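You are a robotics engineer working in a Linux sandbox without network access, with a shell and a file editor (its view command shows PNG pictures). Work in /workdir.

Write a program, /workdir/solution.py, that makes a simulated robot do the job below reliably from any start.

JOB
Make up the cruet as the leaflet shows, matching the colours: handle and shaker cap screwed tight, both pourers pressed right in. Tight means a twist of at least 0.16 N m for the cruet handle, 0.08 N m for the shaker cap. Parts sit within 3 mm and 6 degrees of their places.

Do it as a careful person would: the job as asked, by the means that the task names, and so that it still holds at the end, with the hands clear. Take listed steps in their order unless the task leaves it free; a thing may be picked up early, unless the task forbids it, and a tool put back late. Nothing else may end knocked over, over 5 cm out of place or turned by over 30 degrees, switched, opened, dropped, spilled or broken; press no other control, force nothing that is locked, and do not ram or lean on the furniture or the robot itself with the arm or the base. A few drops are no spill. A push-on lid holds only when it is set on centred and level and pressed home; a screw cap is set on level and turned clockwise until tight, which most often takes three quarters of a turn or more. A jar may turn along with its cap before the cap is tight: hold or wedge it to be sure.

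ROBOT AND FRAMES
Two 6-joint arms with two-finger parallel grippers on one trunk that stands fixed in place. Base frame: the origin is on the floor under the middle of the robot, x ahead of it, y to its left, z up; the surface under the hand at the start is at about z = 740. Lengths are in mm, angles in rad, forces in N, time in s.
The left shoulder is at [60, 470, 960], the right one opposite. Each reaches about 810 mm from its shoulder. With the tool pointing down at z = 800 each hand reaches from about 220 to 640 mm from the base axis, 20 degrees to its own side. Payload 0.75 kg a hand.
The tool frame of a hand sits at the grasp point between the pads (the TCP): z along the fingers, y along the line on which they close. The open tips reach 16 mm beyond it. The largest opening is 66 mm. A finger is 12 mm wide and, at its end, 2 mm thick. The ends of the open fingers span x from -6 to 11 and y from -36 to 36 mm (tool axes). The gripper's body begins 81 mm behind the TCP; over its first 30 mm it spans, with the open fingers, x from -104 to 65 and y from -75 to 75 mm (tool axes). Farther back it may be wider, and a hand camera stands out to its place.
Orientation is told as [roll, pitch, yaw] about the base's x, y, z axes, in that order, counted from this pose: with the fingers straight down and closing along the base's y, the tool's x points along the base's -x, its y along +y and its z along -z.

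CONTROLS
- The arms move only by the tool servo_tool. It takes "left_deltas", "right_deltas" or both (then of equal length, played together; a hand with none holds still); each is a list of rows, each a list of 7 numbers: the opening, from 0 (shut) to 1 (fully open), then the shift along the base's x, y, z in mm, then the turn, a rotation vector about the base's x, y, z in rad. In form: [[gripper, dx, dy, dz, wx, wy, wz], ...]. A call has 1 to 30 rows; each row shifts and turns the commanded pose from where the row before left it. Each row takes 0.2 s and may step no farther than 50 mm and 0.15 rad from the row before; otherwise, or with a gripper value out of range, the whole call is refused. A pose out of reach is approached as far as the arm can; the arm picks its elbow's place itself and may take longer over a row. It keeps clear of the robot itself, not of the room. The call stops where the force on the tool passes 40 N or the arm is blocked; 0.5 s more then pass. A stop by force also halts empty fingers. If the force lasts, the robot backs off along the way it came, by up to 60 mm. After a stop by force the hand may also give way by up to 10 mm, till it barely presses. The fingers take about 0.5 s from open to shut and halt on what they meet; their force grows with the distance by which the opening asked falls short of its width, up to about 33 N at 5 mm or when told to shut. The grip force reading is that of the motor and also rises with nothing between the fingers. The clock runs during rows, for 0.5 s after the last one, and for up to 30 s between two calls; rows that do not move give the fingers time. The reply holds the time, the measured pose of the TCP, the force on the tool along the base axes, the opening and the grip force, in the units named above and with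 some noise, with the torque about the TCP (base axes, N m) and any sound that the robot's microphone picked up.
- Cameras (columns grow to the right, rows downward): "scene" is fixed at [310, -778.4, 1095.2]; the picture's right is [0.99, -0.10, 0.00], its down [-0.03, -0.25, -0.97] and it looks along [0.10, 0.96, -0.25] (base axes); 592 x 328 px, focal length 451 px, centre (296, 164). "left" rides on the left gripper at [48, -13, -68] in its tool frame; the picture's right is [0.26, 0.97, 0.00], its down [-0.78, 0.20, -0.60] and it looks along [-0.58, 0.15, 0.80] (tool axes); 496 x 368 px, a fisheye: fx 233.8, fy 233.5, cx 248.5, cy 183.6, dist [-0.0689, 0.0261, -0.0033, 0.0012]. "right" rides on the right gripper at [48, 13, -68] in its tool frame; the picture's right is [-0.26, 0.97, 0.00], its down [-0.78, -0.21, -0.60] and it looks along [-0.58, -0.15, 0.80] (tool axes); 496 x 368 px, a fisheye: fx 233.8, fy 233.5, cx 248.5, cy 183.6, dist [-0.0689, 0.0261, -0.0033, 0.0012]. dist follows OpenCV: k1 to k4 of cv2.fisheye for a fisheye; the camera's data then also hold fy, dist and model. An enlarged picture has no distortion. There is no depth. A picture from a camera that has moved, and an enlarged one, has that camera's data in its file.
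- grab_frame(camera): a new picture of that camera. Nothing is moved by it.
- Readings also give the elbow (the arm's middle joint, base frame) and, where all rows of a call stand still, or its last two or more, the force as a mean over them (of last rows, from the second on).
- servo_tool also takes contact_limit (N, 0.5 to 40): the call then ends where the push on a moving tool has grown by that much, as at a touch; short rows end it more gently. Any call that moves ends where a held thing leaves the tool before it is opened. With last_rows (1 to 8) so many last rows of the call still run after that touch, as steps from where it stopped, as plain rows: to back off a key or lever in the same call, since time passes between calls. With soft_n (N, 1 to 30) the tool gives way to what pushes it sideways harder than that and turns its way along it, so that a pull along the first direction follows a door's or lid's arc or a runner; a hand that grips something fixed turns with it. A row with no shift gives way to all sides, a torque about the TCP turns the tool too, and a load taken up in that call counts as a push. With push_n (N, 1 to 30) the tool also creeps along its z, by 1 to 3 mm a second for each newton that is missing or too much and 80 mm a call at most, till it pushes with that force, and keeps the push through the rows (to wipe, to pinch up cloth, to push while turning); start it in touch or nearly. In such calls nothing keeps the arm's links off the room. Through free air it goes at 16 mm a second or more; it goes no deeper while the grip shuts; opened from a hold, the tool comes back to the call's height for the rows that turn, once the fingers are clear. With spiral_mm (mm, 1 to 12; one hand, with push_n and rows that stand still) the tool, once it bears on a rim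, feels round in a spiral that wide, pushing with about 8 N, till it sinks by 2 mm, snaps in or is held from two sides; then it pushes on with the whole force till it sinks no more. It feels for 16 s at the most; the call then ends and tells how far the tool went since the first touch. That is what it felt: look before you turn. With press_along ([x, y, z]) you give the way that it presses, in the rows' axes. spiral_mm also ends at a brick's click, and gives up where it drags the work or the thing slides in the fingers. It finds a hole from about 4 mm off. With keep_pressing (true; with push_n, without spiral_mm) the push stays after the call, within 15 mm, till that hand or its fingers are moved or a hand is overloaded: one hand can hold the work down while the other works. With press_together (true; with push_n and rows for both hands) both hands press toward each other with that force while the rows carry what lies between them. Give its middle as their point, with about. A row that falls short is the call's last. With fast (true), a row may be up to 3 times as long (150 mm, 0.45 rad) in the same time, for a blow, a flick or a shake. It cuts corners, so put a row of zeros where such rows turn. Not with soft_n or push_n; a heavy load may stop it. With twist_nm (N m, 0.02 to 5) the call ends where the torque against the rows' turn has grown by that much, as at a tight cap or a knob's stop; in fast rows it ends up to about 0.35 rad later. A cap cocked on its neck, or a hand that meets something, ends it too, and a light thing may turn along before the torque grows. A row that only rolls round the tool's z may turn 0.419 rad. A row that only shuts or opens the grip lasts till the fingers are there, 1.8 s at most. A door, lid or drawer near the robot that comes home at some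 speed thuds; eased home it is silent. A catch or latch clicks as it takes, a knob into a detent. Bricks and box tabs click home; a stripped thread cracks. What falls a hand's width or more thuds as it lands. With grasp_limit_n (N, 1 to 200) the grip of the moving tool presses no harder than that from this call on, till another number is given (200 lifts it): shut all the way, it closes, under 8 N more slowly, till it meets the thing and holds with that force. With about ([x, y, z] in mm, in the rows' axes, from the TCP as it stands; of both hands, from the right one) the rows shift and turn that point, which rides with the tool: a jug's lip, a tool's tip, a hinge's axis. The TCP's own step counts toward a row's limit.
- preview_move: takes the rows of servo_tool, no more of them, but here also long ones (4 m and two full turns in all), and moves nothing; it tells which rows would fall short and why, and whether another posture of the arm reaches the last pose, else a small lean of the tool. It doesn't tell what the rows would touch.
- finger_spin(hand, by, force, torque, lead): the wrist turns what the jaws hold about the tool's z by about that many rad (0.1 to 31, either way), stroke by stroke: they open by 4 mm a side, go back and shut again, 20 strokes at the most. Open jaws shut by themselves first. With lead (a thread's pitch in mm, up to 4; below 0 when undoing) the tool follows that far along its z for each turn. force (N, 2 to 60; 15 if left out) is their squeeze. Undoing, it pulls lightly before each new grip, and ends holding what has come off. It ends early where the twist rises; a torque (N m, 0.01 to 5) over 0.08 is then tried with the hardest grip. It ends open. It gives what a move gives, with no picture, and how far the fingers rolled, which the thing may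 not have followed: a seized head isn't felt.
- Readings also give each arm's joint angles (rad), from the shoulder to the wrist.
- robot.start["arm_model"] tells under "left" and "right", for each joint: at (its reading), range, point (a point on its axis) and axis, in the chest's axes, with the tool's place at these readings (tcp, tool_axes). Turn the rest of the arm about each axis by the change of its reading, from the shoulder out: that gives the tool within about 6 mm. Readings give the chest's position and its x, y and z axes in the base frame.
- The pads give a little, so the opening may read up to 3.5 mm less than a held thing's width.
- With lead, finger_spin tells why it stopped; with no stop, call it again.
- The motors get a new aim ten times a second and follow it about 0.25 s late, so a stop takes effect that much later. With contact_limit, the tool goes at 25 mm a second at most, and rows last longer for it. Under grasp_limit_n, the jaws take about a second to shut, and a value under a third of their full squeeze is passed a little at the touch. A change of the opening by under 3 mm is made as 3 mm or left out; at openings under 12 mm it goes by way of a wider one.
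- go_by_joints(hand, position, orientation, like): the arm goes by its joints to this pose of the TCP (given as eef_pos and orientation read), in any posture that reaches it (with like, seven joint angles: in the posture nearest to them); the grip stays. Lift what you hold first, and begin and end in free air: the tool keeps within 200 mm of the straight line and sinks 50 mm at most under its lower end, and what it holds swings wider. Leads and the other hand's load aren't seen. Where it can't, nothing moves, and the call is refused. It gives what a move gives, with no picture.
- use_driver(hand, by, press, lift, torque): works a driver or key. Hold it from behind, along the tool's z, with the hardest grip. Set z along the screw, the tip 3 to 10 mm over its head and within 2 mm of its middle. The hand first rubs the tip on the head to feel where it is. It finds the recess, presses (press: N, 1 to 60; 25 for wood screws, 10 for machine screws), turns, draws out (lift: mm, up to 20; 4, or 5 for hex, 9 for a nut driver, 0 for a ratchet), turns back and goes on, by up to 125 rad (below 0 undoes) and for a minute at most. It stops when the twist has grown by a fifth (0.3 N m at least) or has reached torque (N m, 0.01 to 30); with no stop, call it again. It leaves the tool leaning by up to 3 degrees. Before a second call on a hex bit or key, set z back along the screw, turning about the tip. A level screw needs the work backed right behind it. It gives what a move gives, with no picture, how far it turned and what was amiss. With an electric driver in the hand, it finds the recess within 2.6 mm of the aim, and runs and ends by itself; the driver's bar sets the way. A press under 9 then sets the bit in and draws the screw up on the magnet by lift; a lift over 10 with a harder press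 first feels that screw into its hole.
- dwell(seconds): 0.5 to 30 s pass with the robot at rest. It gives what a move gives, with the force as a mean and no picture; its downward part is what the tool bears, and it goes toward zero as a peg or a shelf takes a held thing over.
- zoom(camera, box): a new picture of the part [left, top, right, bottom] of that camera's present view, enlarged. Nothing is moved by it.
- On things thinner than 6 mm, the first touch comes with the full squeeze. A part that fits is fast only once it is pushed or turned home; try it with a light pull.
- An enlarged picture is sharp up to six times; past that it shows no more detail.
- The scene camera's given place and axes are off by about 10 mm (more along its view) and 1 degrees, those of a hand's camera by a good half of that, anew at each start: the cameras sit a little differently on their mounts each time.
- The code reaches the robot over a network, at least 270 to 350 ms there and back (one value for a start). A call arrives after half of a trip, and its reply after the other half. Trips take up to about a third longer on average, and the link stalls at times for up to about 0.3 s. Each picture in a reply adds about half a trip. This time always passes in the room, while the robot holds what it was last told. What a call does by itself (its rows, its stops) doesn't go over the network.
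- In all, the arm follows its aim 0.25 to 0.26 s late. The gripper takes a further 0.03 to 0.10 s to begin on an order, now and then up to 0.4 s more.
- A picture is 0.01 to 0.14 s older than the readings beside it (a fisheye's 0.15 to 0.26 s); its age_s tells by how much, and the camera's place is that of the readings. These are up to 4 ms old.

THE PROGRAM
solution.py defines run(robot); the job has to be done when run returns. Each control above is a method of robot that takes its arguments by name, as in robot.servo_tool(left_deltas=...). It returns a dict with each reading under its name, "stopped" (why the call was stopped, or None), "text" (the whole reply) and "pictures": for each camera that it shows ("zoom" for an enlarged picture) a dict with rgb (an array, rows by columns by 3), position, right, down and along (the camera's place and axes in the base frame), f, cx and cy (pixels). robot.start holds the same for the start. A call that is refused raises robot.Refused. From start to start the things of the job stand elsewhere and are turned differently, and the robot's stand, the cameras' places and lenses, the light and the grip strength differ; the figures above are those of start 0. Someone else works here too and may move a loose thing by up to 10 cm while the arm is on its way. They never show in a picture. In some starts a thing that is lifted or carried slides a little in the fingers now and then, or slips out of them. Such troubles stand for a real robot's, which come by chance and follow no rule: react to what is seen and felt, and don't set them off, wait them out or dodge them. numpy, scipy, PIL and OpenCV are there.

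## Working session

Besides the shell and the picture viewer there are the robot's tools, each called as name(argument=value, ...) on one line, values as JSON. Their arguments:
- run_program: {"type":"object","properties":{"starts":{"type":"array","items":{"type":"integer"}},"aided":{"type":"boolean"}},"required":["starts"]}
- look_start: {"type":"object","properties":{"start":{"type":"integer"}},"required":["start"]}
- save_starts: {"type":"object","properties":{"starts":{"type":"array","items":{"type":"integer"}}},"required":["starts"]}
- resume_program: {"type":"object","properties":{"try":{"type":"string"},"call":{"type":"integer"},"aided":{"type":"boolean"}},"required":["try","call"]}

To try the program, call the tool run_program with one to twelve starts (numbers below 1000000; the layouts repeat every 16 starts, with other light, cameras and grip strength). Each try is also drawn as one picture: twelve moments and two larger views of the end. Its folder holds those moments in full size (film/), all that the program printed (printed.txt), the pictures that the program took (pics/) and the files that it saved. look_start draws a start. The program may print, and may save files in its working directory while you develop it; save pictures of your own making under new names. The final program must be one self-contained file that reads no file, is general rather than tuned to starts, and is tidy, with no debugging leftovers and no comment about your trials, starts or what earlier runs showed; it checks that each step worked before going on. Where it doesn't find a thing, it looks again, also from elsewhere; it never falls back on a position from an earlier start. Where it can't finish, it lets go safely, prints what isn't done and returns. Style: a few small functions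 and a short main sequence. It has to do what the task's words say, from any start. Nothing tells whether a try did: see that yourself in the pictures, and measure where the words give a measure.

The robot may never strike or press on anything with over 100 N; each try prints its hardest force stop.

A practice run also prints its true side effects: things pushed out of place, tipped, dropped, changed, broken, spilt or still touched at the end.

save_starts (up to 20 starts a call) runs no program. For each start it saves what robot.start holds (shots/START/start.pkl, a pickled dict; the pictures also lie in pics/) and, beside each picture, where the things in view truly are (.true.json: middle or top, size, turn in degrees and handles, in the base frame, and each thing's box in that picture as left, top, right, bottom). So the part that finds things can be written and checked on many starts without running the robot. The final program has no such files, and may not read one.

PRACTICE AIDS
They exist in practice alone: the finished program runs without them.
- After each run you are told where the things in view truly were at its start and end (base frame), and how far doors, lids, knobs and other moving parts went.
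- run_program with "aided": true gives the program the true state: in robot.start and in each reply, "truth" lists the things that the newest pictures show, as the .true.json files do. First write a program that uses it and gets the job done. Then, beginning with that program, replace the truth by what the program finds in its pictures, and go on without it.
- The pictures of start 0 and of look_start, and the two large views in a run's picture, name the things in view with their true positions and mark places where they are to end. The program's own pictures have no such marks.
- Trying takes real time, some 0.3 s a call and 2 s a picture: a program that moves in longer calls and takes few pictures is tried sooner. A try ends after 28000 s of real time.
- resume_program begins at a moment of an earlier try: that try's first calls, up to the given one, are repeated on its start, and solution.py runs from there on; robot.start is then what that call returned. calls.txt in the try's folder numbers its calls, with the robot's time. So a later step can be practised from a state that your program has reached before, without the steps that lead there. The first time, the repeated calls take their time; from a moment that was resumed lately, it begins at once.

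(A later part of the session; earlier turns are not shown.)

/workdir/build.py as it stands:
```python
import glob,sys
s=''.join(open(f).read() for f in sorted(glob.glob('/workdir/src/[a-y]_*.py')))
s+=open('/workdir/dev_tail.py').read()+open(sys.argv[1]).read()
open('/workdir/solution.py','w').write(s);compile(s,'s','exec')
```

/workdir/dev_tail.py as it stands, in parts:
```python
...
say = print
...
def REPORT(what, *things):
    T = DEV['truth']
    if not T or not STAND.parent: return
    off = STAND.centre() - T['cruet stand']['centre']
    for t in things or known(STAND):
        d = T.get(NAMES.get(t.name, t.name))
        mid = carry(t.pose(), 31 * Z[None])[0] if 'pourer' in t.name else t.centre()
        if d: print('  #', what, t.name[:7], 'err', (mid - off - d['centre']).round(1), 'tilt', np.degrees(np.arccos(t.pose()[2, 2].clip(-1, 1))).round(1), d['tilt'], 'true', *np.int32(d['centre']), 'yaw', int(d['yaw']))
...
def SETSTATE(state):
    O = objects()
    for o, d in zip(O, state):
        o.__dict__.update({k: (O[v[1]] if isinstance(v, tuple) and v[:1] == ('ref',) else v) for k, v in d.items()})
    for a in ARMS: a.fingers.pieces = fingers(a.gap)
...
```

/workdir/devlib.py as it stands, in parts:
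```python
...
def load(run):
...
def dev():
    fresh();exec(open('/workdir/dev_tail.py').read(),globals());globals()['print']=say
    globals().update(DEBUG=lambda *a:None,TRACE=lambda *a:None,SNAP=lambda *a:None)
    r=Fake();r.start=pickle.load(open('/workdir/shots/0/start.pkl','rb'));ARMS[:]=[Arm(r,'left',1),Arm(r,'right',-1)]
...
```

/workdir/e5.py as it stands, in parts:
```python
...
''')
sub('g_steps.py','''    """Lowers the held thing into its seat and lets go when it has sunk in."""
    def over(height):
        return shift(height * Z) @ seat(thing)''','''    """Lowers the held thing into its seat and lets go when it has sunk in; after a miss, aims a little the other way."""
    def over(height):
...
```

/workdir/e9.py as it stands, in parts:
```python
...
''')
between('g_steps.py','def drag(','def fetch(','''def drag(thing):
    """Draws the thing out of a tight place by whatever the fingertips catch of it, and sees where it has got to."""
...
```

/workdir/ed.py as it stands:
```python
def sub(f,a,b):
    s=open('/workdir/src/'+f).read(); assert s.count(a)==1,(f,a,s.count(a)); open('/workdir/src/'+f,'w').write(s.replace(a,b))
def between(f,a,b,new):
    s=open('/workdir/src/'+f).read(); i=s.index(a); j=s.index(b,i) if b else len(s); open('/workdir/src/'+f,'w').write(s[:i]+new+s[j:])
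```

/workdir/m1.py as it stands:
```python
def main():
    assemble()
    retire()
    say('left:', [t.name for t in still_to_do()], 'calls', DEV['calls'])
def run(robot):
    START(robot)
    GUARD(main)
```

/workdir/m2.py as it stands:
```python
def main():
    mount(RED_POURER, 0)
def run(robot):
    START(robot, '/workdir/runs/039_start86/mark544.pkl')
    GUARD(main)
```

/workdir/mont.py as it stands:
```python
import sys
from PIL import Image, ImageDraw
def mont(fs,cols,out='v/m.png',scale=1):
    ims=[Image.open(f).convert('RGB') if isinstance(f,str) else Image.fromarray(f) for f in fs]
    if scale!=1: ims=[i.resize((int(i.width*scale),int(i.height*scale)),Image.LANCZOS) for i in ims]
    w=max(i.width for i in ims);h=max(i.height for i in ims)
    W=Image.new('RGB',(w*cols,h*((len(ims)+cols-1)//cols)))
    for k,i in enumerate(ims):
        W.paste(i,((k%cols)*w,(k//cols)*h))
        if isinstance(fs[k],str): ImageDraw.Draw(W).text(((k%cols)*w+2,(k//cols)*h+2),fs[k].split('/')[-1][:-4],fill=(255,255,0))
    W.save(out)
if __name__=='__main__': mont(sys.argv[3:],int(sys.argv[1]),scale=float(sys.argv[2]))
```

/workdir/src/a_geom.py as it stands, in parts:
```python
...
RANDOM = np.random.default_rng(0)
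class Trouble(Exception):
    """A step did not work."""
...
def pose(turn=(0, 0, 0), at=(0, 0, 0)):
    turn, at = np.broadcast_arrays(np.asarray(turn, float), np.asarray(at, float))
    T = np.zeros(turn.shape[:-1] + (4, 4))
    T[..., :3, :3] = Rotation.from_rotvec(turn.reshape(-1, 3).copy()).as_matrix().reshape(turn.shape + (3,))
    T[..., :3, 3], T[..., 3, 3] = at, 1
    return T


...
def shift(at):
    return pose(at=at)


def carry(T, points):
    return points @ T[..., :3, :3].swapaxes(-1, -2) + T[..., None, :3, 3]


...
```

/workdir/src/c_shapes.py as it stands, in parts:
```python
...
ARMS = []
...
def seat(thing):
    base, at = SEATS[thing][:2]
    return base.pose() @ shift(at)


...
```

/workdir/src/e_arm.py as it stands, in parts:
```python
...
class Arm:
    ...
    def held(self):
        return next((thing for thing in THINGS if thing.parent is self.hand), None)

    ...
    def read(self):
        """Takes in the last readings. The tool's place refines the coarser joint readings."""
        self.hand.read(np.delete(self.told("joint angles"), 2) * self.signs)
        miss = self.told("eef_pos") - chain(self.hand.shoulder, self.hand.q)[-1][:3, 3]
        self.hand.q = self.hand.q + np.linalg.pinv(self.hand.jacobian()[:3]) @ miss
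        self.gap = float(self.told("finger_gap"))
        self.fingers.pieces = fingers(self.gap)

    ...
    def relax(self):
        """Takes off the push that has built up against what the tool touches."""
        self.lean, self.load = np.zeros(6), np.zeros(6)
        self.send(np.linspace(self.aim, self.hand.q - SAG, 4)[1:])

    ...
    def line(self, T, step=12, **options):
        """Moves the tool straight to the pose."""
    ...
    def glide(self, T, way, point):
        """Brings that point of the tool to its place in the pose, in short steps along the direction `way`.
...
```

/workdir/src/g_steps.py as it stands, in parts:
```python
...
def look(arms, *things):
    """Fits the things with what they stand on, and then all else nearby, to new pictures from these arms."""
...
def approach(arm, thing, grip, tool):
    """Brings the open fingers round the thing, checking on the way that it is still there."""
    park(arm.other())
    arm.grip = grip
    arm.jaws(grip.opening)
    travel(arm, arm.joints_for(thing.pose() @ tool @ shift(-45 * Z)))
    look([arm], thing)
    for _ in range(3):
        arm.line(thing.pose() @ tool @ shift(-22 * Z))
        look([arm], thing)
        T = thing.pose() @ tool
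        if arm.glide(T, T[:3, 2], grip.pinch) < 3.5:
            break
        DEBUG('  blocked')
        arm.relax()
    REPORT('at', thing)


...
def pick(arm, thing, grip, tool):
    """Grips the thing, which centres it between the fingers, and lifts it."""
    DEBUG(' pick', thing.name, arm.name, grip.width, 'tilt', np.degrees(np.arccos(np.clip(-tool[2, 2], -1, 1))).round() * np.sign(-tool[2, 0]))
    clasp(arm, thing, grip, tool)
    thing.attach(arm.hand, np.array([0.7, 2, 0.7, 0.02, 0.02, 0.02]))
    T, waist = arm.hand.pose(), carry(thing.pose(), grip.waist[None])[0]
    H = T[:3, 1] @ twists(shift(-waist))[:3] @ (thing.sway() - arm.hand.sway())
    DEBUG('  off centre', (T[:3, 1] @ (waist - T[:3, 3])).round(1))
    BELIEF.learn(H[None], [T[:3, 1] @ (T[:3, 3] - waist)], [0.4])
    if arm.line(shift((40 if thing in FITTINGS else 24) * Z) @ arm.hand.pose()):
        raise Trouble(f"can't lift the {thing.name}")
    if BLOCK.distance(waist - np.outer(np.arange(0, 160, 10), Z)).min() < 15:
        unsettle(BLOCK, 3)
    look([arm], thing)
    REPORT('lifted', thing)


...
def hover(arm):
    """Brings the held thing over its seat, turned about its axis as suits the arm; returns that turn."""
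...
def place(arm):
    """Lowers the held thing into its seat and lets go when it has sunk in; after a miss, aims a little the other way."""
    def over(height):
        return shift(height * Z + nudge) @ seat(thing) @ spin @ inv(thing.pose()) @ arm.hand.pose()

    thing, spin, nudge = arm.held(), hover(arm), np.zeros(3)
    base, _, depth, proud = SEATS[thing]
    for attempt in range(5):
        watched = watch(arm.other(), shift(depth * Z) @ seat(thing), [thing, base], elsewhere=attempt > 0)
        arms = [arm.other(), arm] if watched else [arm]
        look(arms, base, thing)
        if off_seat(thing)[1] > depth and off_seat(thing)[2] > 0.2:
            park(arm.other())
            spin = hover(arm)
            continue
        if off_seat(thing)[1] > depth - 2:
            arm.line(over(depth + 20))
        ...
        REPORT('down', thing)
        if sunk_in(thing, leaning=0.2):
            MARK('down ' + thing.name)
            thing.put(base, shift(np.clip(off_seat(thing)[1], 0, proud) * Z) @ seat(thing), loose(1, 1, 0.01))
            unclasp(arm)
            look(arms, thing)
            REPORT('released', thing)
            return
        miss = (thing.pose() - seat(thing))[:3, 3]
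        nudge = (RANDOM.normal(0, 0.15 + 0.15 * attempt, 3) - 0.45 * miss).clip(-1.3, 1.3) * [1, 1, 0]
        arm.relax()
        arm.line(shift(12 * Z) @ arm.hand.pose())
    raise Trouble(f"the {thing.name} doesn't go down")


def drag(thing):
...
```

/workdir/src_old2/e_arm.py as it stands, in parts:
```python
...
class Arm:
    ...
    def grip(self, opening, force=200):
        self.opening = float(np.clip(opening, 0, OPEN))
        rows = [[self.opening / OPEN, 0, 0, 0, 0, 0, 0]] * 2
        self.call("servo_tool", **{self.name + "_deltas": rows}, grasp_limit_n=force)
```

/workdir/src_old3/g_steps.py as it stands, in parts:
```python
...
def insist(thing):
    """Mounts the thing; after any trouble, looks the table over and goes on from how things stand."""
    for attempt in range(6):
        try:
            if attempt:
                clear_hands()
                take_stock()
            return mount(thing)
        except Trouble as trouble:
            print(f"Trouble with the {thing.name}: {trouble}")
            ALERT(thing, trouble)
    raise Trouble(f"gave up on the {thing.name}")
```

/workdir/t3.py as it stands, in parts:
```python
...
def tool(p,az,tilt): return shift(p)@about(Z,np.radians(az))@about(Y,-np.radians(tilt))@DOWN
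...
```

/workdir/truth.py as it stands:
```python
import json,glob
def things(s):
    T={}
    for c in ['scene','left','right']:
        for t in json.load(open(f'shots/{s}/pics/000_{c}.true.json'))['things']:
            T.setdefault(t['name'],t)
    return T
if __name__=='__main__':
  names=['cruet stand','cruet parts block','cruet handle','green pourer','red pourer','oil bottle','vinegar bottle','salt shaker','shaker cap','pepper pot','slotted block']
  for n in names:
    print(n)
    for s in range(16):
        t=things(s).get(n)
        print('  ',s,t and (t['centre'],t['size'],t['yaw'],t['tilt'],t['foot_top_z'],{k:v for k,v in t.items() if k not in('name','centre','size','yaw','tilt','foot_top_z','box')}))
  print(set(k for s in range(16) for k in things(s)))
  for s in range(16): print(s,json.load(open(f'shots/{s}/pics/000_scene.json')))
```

```bash
cd /workdir; grep -v -E "^  File|^    |route|still|stock [^r]" runs/043_start86/log.txt | cut -c1-170
```

```text
 fetch red pourer 0.0
 drag red pourer right 14 [-28. -48.   0.] [ 0.29  0.53 -0.8 ]
  look 547 redpou 0.64 redpou*3 0.56 redpou*8 0.59
  look 549 redpou 0.63 redpou*3 0.67
  # at red pou err [ 0.  -0.1  0.6] tilt 88.1 90 true 557 0 751 yaw 20
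  gap 18.0 [-3.4 -5.   2.6]
  dragged 17.8 [ 8.9  6.9 -5.4]
find red pourer [0.16, 0.64]
  # stock red pou err [ 1.8  0.5 -0.6] tilt 88.9 90 true 545 -37 752 yaw 23
 fetch red pourer 1.71
 pick red pourer right 23 tilt 85.0
  look 595 redpou 0.56 redpou*3 0.56 redpou*8 0.55
  look 597 redpou 0.64 redpou*3 0.63 redpou*8 0.64
  # at red pou err [-0.   0.4 -0.4] tilt 89.2 90 true 545 -37 752 yaw 23
  gap 21.4 32.9 [0.6 1.1 1.4]
  off centre -1.2
  look 606 redpou 0.70
  # lifted red pou err [-0.7  0.6 -0. ] tilt 89.0 90 true 545 -39 788 yaw 21
  spin 1.0
  look 616 stand 0.61/- stand*3 0.60/- vinegar 0.83/0.82 redpou 0.62/0.61 redpou*3 0.68/0.61 redpou*8 0.70/0.59
  look 620 stand 0.64/- stand*3 0.63/- vinegar 0.80/0.58 vinegar*3 0.80/0.80 redpou 0.64/0.67 redpou*3 0.65/0.68 redpou*8 0.66/0.68
  # over red pou err [-1.1 -0.9  0.2] tilt 0.5 0 true 446 19 906 yaw 139
  look 632 stand 0.61/- stand*3 0.60/- vinegar 0.68/0.66 redpou 0.51/0.78 redpou*3 0.55/0.79 redpou*8 0.49/0.79
  down [ 1.1 10.   0.4] [-4.5 -4.   8.1]
  # down red pou err [-0.   0.1  1.1] tilt 0.7 2 true 446 18 886 yaw 140
  look 638 stand 0.70/- stand*3 0.70/- vinegar 0.78/0.91 redpou 0.75/0.70
  look 642 stand 0.70/- stand*3 0.72/- vinegar 0.77/0.79 redpou 0.78/0.60 redpou*3 0.79/0.63 redpou*8 0.79/0.63
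  # over red pou err [0.  0.3 0.6] tilt 0.1 2 true 446 15 907 yaw 139
  look 652 stand 0.71/- stand*3 0.69/- vinegar 0.82/0.75 redpou 0.72/0.70
  down [ 1.5 10.9  2.5] [-5.8 -4.3  6.5]
  # down red pou err [0.5 1.2 0.3] tilt 2.2 3 true 445 16 887 yaw 139
  look 658 stand 0.62/- stand*3 0.61/- vinegar 0.79/0.91 redpou 0.62/0.70 redpou*3 0.64/0.68 redpou*8 0.65/0.70
  look 662 stand 0.62/- stand*3 0.62/- vinegar 0.78/0.53 vinegar*3 0.80/0.59 vinegar*8 0.78/0.54 redpou 0.52/0.65 redpou*3 0.60/0.63 redpou*8 0.59/0.64
  # over red pou err [-0.3 -0.1  1.2] tilt 1.6 1 true 443 16 907 yaw 140
  look 674 stand 0.62/- stand*3 0.62/- vinegar 0.77/0.75 redpou 0.53/0.83 redpou*3 0.53/0.81 redpou*8 0.50/0.80
  down [0.8 9.8 1.2] [-5.1 -5.5  8.8]
  # down red pou err [0.5 0.4 0.2] tilt 1.5 2 true 445 16 886 yaw 140
  look 680 stand 0.69/- stand*3 0.68/- vinegar 0.78/0.93 redpou 0.77/0.65 redpou*3 0.74/0.67
  look 684 stand 0.69/- stand*3 0.69/- vinegar 0.76/0.70 redpou 0.74/0.65 redpou*3 0.72/0.66
  # over red pou err [-0.3  0.2  0.5] tilt 0.4 2 true 445 17 907 yaw 140
  look 695 stand 0.70/- stand*3 0.71/- vinegar 0.80/0.76 redpou 0.68/0.76
  down [ 1.3 10.3  2.6] [-4.2 -4.1  8.7]
  # down red pou err [0.  0.  0.6] tilt 2.6 3 true 445 17 886 yaw 140
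  look 701 stand 0.62/- stand*3 0.62/- vinegar 0.82/0.90 redpou 0.55/0.67 redpou*3 0.61/0.67 redpou*8 0.61/0.67
  look 705 stand 0.60/- stand*3 0.61/- vinegar 0.80/0.72 redpou 0.58/0.65 redpou*3 0.58/0.66 redpou*8 0.60/0.65
  # over red pou err [ 0.5 -1.2  0.5] tilt 0.8 0 true 444 16 905 yaw 140
  look 715 stand 0.61/- stand*3 0.62/- vinegar 0.74/0.77 redpou 0.64/0.69 redpou*3 0.64/0.64 redpou*8 0.67/0.67
  down [ 2.3 15.1  1.5] [-6.5 -3.7  7.9]
  # down red pou err [-0.4 -1.3  1. ] tilt 1.7 2 true 444 20 891 yaw 141
Traceback (most recent call last):
<run_path>.Trouble: the red pourer doesn't go down
```

```bash
cd /workdir; cat > e10.py <<'EOF'
from ed import *
between('g_steps.py',"        miss = (thing.pose() - seat(thing))","    raise Trouble(f\"the {thing.name} doesn't go down","""        miss = (thing.pose() - seat(thing))[:3, 3]
        pushed_on = miss[2] < depth - 3 and not pushed_on
        if not pushed_on:
            nudge = (RANDOM.normal(0, 0.15 + 0.15 * attempt, 3) - 0.45 * miss).clip(-1.3, 1.3) * [1, 1, 0]
            arm.relax()
            arm.line(shift(12 * Z) @ arm.hand.pose())
""")
sub('g_steps.py','thing, spin, nudge = arm.held(), hover(arm), np.zeros(3)','thing, spin, nudge, pushed_on = arm.held(), hover(arm), np.zeros(3), False')
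sub('g_steps.py','''    """Lowers the held thing into its seat and lets go when it has sunk in; after a miss, aims a little the other way."""''','''    """Lowers the held thing into its seat and lets go when it has sunk in.

    Where it sticks part way, it gets a second push; after a miss, it is aimed a little the other way."""''')
sub('g_steps.py','''    for attempt in range(5):
        watched''','''    for attempt in range(6):
        watched''')
EOF
python3 e10.py; python3 build.py m2.py
```

```text
(no output)
```

resume_program(try="039_start86", call=544, aided=true)

```text
start 86: the program ran to its end; ended at 1398 s after 172 calls; force stops 0; side effects: none; picture: runs/044_start86/film.png
truly, at the start (base frame, mm): cruet stand middle [448.0, 75.0, 756.0], turned -90.0 degrees; oil bottle middle [490.0, 249.0, 793.0], turned -106.0 degrees; vinegar bottle middle [497.0, -157.0, 793.0], turned -104.0 degrees; salt shaker middle [396.0, 248.0, 767.0], turned 116.0 degrees; pepper pot middle [294.0, -75.0, 769.0], turned -142.0 degrees; cruet handle middle [593.0, 75.0, 826.0], turned 90.0 degrees; green pourer middle [615.0, 206.0, 751.0], turned -133.0 degrees; red pourer middle [559.0, 0.0, 751.0], turned 21.0 degrees; shaker cap middle [285.0, 97.0, 747.0], turned 95.0 degrees; cruet parts block middle [593.0, 75.0, 751.0], turned -90.0 degrees; burner bar middle [583.0, -208.0, 775.0], turned -90.0 degrees; burner bar middle [583.0, -242.0, 775.0], turned -90.0 degrees
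truly, at the end (base frame, mm): cruet stand middle [446.0, 74.0, 756.0], turned -92.0 degrees; oil bottle middle [447.0, 132.0, 807.0], turned 163.0 degrees; vinegar bottle middle [445.0, 17.0, 807.0], turned -49.0 degrees; salt shaker middle [396.0, 248.0, 767.0], turned 116.0 degrees; pepper pot middle [496.0, 72.0, 783.0], turned -132.0 degrees; cruet handle middle [446.0, 74.0, 839.0], turned 5.0 degrees; green pourer middle [447.0, 132.0, 876.0], turned 34.0 degrees; red pourer middle [445.0, 16.0, 876.0], turned 140.0 degrees; shaker cap middle [285.0, 97.0, 747.0], turned 95.0 degrees; cruet parts block middle [591.0, 76.0, 751.0], turned -90.0 degrees; burner bar middle [583.0, -208.0, 775.0], turned -90.0 degrees; burner bar middle [583.0, -242.0, 775.0], turned -90.0 degrees; slotted block middle [583.0, -242.0, 751.0], turned -90.0 degrees; burner bar middle [583.0, -276.0, 775.0], turned -90.0 degrees; cruet leaflet middle [785.0, 59.0, 873.0], turned -86.0 degrees; thumb nut middle [698.0, -225.0, 747.0], turned 90.0 degrees
real 474 cpu 38
```

```bash
cd /workdir; grep -v -E "^  File|^    |route|still|stock [^r]|look" runs/044_start86/log.txt | cut -c1-170
```

```text
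 fetch red pourer 0.0
 drag red pourer right 14 [-28. -48.   0.] [ 0.29  0.53 -0.8 ]
  # at red pou err [0.1 0.1 0.6] tilt 88.1 90 true 557 0 751 yaw 16
  gap 18.8 [-10.   -9.8   3.6]
  dragged 18.8 [ 8.3  7.1 -4.2]
find red pourer [0.23, 0.62]
  # stock red pou err [ 1.7  0.9 -0.4] tilt 88.2 90 true 546 -39 752 yaw 22
 fetch red pourer 1.75
 pick red pourer right 23 tilt 85.0
  # at red pou err [-0.2  0.4 -0.2] tilt 88.5 90 true 546 -39 752 yaw 22
  gap 21.4 33.1 [-10.2  -9.4   3. ]
  off centre 0.3
  # lifted red pou err [-0.2  0.8 -0.6] tilt 89.9 90 true 546 -38 792 yaw 22
  spin 1.0
  # over red pou err [-0.7 -1.1  0.4] tilt 0.8 0 true 446 18 907 yaw 141
  down [ 2.5 15.1  0.6] [-3.8 -2.   6.6]
  # down red pou err [ 0.3 -0.5  0.9] tilt 0.5 2 true 446 20 891 yaw 141
  # over red pou err [-0.1  0.5  1.3] tilt 0.1 2 true 446 14 905 yaw 141
  down [ 0.7 10.1  2.1] [-5.3 -2.9  8. ]
  # down red pou err [0.3 0.2 0.5] tilt 1.8 3 true 445 16 886 yaw 142
  # over red pou err [ 0.3 -0.7  0.1] tilt 2.1 3 true 445 16 886 yaw 142
  down [0.6 6.2 3.9] [-4.  -1.8 11.4]
  # down red pou err [-0.1  0.1  0.4] tilt 3.7 4 true 445 15 882 yaw 142
MARK down red pourer call 663 t 1316.2
  # released red pou err [-0.1 -0.8  0.6] tilt 2.2 3 true 445 16 882 yaw 143
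MARK mounted red pourer call 668 t 1322.8
  stroke left 15.0 200 40
  # at red pou err [-0.  -0.2  0.7] tilt 1.2 3 true 445 16 882 yaw 143
  gap 21.4 33.0 [-1.9  2.9  1.5]
   push 12 [-0.4 -1.  25.6] [ 3.2 -4.6 14. ] red p [444  16 882] y142 t4
   push 16 [-1.4 -0.1 25.2] [-3.1  3.3 14.8] red p [444  17 882] y142 t4
   push 20 [-1.6  0.1 24.8] [-0.7  0.6 18.2] red p [443  17 882] y142 t3
  !! 690 heard: snap
   push 24 [-2.7  1.5 19.9] [ 5.  -6.  19.2] red p [442  18 877] y141 t2
   push 28 [-2.8  1.7 19.6] [ 4.8 -4.6 23. ] red p [442  19 877] y141 t2
  pressed 28 [True] [ 4.8 -4.6 23. ]
  stroke left 10.0 200 40
  # at red pou err [-1.9  0.5  0.1] tilt 1.9 2 true 445 16 876 yaw 142
  gap 22.5 33.3 [-1.8  2.2  1.5]
   push 12 [ 0.5  1.4 15.9] [ 6.5 -7.3 13.9] red p [445  17 876] y140 t1
  pressed 12 [True, False] [ 6.5 -7.3 13.9]
  # done red pou err [-1.5 -0.5  0.5] tilt 0.8 1 true 445 16 876 yaw 140
  off seat red pourer 0.9 -0.6 0.4
```

```bash
cd /workdir; cat > t36.py <<'EOF'
exec(open('devlib.py').read())
dev()
import re
n=0
for run in sorted(sum([glob.glob('runs/%s*'%a) for a in sys.argv[1:]],[])):
    log=open(run+'/log.txt').read()
    for m in re.finditer(r'  look (\d+) .*\n  down .*\n  # down (.*)',log):
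        try: state=pickle.load(open(run+'/snap%03d.pkl'%int(m[1]),'rb'))[0];SETSTATE(state)
        except Exception as e: continue
        for arm in ARMS:
            t=arm.held()
            if t:
                n+=1;g=t.grips[0];d=carry(inv(arm.hand.pose())@t.pose(),g.waist[None])[0]-g.pinch
                if norm(d)>3.5: say(run[5:],m[1],t.name,d.round(1))
    for m in re.finditer(r'STOP (\d+) stopped in row (\d+).*left the tool.*\n(.*)',log): say('   ',run[5:],m[1],'row',m[2],m[3][:60])
say(n)
EOF
python3 t36.py 030 032 037 039
```

```text
    030_start32 45 row 4 Trouble: the handle slipped out of the fingers
    030_start35 241 row 4 Trouble: the pepper pot slipped out of the fingers
    030_start44 44 row 4 Trouble: the handle slipped out of the fingers
    030_start45 355 row 3 Trouble: the oil bottle slipped out of the fingers
    030_start45 450 row 5 Trouble: the vinegar bottle slipped out of the fingers
032_start48 65 handle [ 1.4  0.1 -3.3]
032_start48 473 green pourer [ 0.6 -0.  -3.7]
032_start48 505 green pourer [ 0.5 -0.  -3.6]
032_start48 539 green pourer [ 0.8 -0.  -3.7]
032_start48 637 red pourer [ 2.4 -0.1 -3.6]
032_start50 659 red pourer [ 3.1  0.  -4.7]
032_start51 680 red pourer [ 2.1 -0.3 -4.1]
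032_start52 70 handle [ 1.2  0.1 -3.4]
032_start52 386 oil bottle [ 0.5  0.  -3.7]
032_start52 650 red pourer [ 2.1  0.1 -3.7]
032_start55 67 handle [ 3.   0.1 -2.3]
032_start55 293 oil bottle [-1.5  0.5 -3.8]
032_start55 338 vinegar bottle [ 0.3 -0.4 -4.4]
032_start55 495 red pourer [ 1.8 -0.2 -4.1]
032_start55 513 red pourer [ 1.4 -0.1 -3.4]
032_start55 529 red pourer [ 1.7  0.3 -4.2]
032_start55 546 red pourer [ 1.2  0.3 -3.7]
032_start55 561 red pourer [ 1.7 -0.1 -4.1]
032_start55 599 red pourer [ 1.7 -0.1 -4.2]
032_start55 617 red pourer [ 1.3  0.1 -3.5]
032_start60 352 oil bottle [ 0.2 -0.1 -3.6]
032_start61 77 handle [ 1.1  0.1 -4.2]
032_start61 98 handle [ 0.4  0.2 -4.6]
032_start61 387 vinegar bottle [ 2.4 -0.4 -3. ]
032_start62 499 red pourer [ 1.9  0.1 -4.1]
032_start63 354 handle [ 0.8  0.1 -3.9]
032_start63 763 vinegar bottle [-0.4 -0.3 -4. ]
032_start63 806 green pourer [-0.4  0.3 -4. ]
037_start65 72 handle [-1.9  0.3 -3.5]
037_start66 64 handle [-4.   0.3 -1.6]
037_start66 89 handle [-5.   0.7 -0.7]
    037_start66 368 row 3 Trouble: the oil bottle slipped out of the fingers
037_start67 413 vinegar bottle [ 0.2 -0.1 -5.1]
037_start67 644 red pourer [ 2.9 -0.2 -2. ]
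    037_start67 288 row 4 Trouble: the oil bottle slipped out of the fingers
    037_start67 735 row 6 Trouble: the salt shaker slipped out of the fingers
    037_start68 47 row 4 Trouble: the handle slipped out of the fingers
    037_start68 448 row 9 Trouble: the oil bottle slipped out of the fingers
037_start69 314 oil bottle [ 0.9  0.3 -3.8]
037_start69 359 vinegar bottle [ 1.6 -0.  -3.4]
037_start70 324 oil bottle [ 1.2  0.1 -3.4]
037_start70 410 green pourer [ 0.8 -0.2 -3.4]
037_start73 455 green pourer [ 1.1 -0.4 -3.3]
037_start73 980 shaker cap [-0.3 -0.1  4.8]
037_start76 638 red pourer [ 2.5 -0.4 -4.3]
037_start76 661 red pourer [ 2.7 -0.2 -4.5]
037_start78 590 red pourer [ 2.5  0.2 -5.7]
037_start79 484 oil bottle [ 2.7 -0.1 -3.6]
039_start80 69 handle [ 0.9  0.2 -4.9]
039_start80 423 oil bottle [-0.7 -0.  -4.1]
039_start80 519 green pourer [ 1.1 -0.1 -4. ]
039_start81 71 handle [ 1.6 -0.  -3.2]
039_start83 69 handle [ 6.4 -0.3  8.3]
039_start83 508 green pourer [ 1.3 -0.6 -3.8]
039_start83 529 green pourer [ 1.9 -0.1 -3.7]
039_start84 375 pepper pot [ 2.1 -0.2 -4.9]
039_start86 71 handle [ 3.1 -0.1 -1.9]
039_start86 295 pepper pot [ 3.2 -0.6 -2.3]
039_start87 91 handle [ 2.8  0.1 -2.1]
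039_start87 677 red pourer [ 1.4 -0.  -4. ]
039_start87 698 red pourer [ 0.9 -0.1 -3.9]
039_start87 716 red pourer [ 1.3  0.6 -4.2]
039_start87 735 red pourer [ 1.2  0.5 -3.8]
039_start87 754 red pourer [ 1.2  0.6 -4.1]
039_start87 1168 shaker cap [ 1.2 -0.2 -3.4]
039_start89 536 red pourer [-2.3 -0.3 -2.9]
039_start90 73 handle [ 2.4  0.2 -2.5]
039_start90 418 oil bottle [-0.4 -0.1 -3.8]
039_start93 69 handle [-0.4  0.3 -4.5]
    039_start93 237 row 1   route 1.9 2 1 115
341
```

```bash
cd /workdir; cat > e11.py <<'EOF'
from ed import *
sub('g_steps.py','''    look([arm], thing)
    REPORT('lifted', thing)
''','''    try:
        look([arm], thing)
    except Trouble:
        thing.parent = None
        arm.glide(T, -Z, grip.pinch)
        raise
    REPORT('lifted', thing)
''')
sub('g_steps.py','"""Grips the thing, which centres it between the fingers, and lifts it."""','"""Grips the thing, which centres it between the fingers, and lifts it. If it then hangs badly, it goes back down."""')
EOF
python3 e11.py; python3 build.py m1.py
```

```text
(no output)
```

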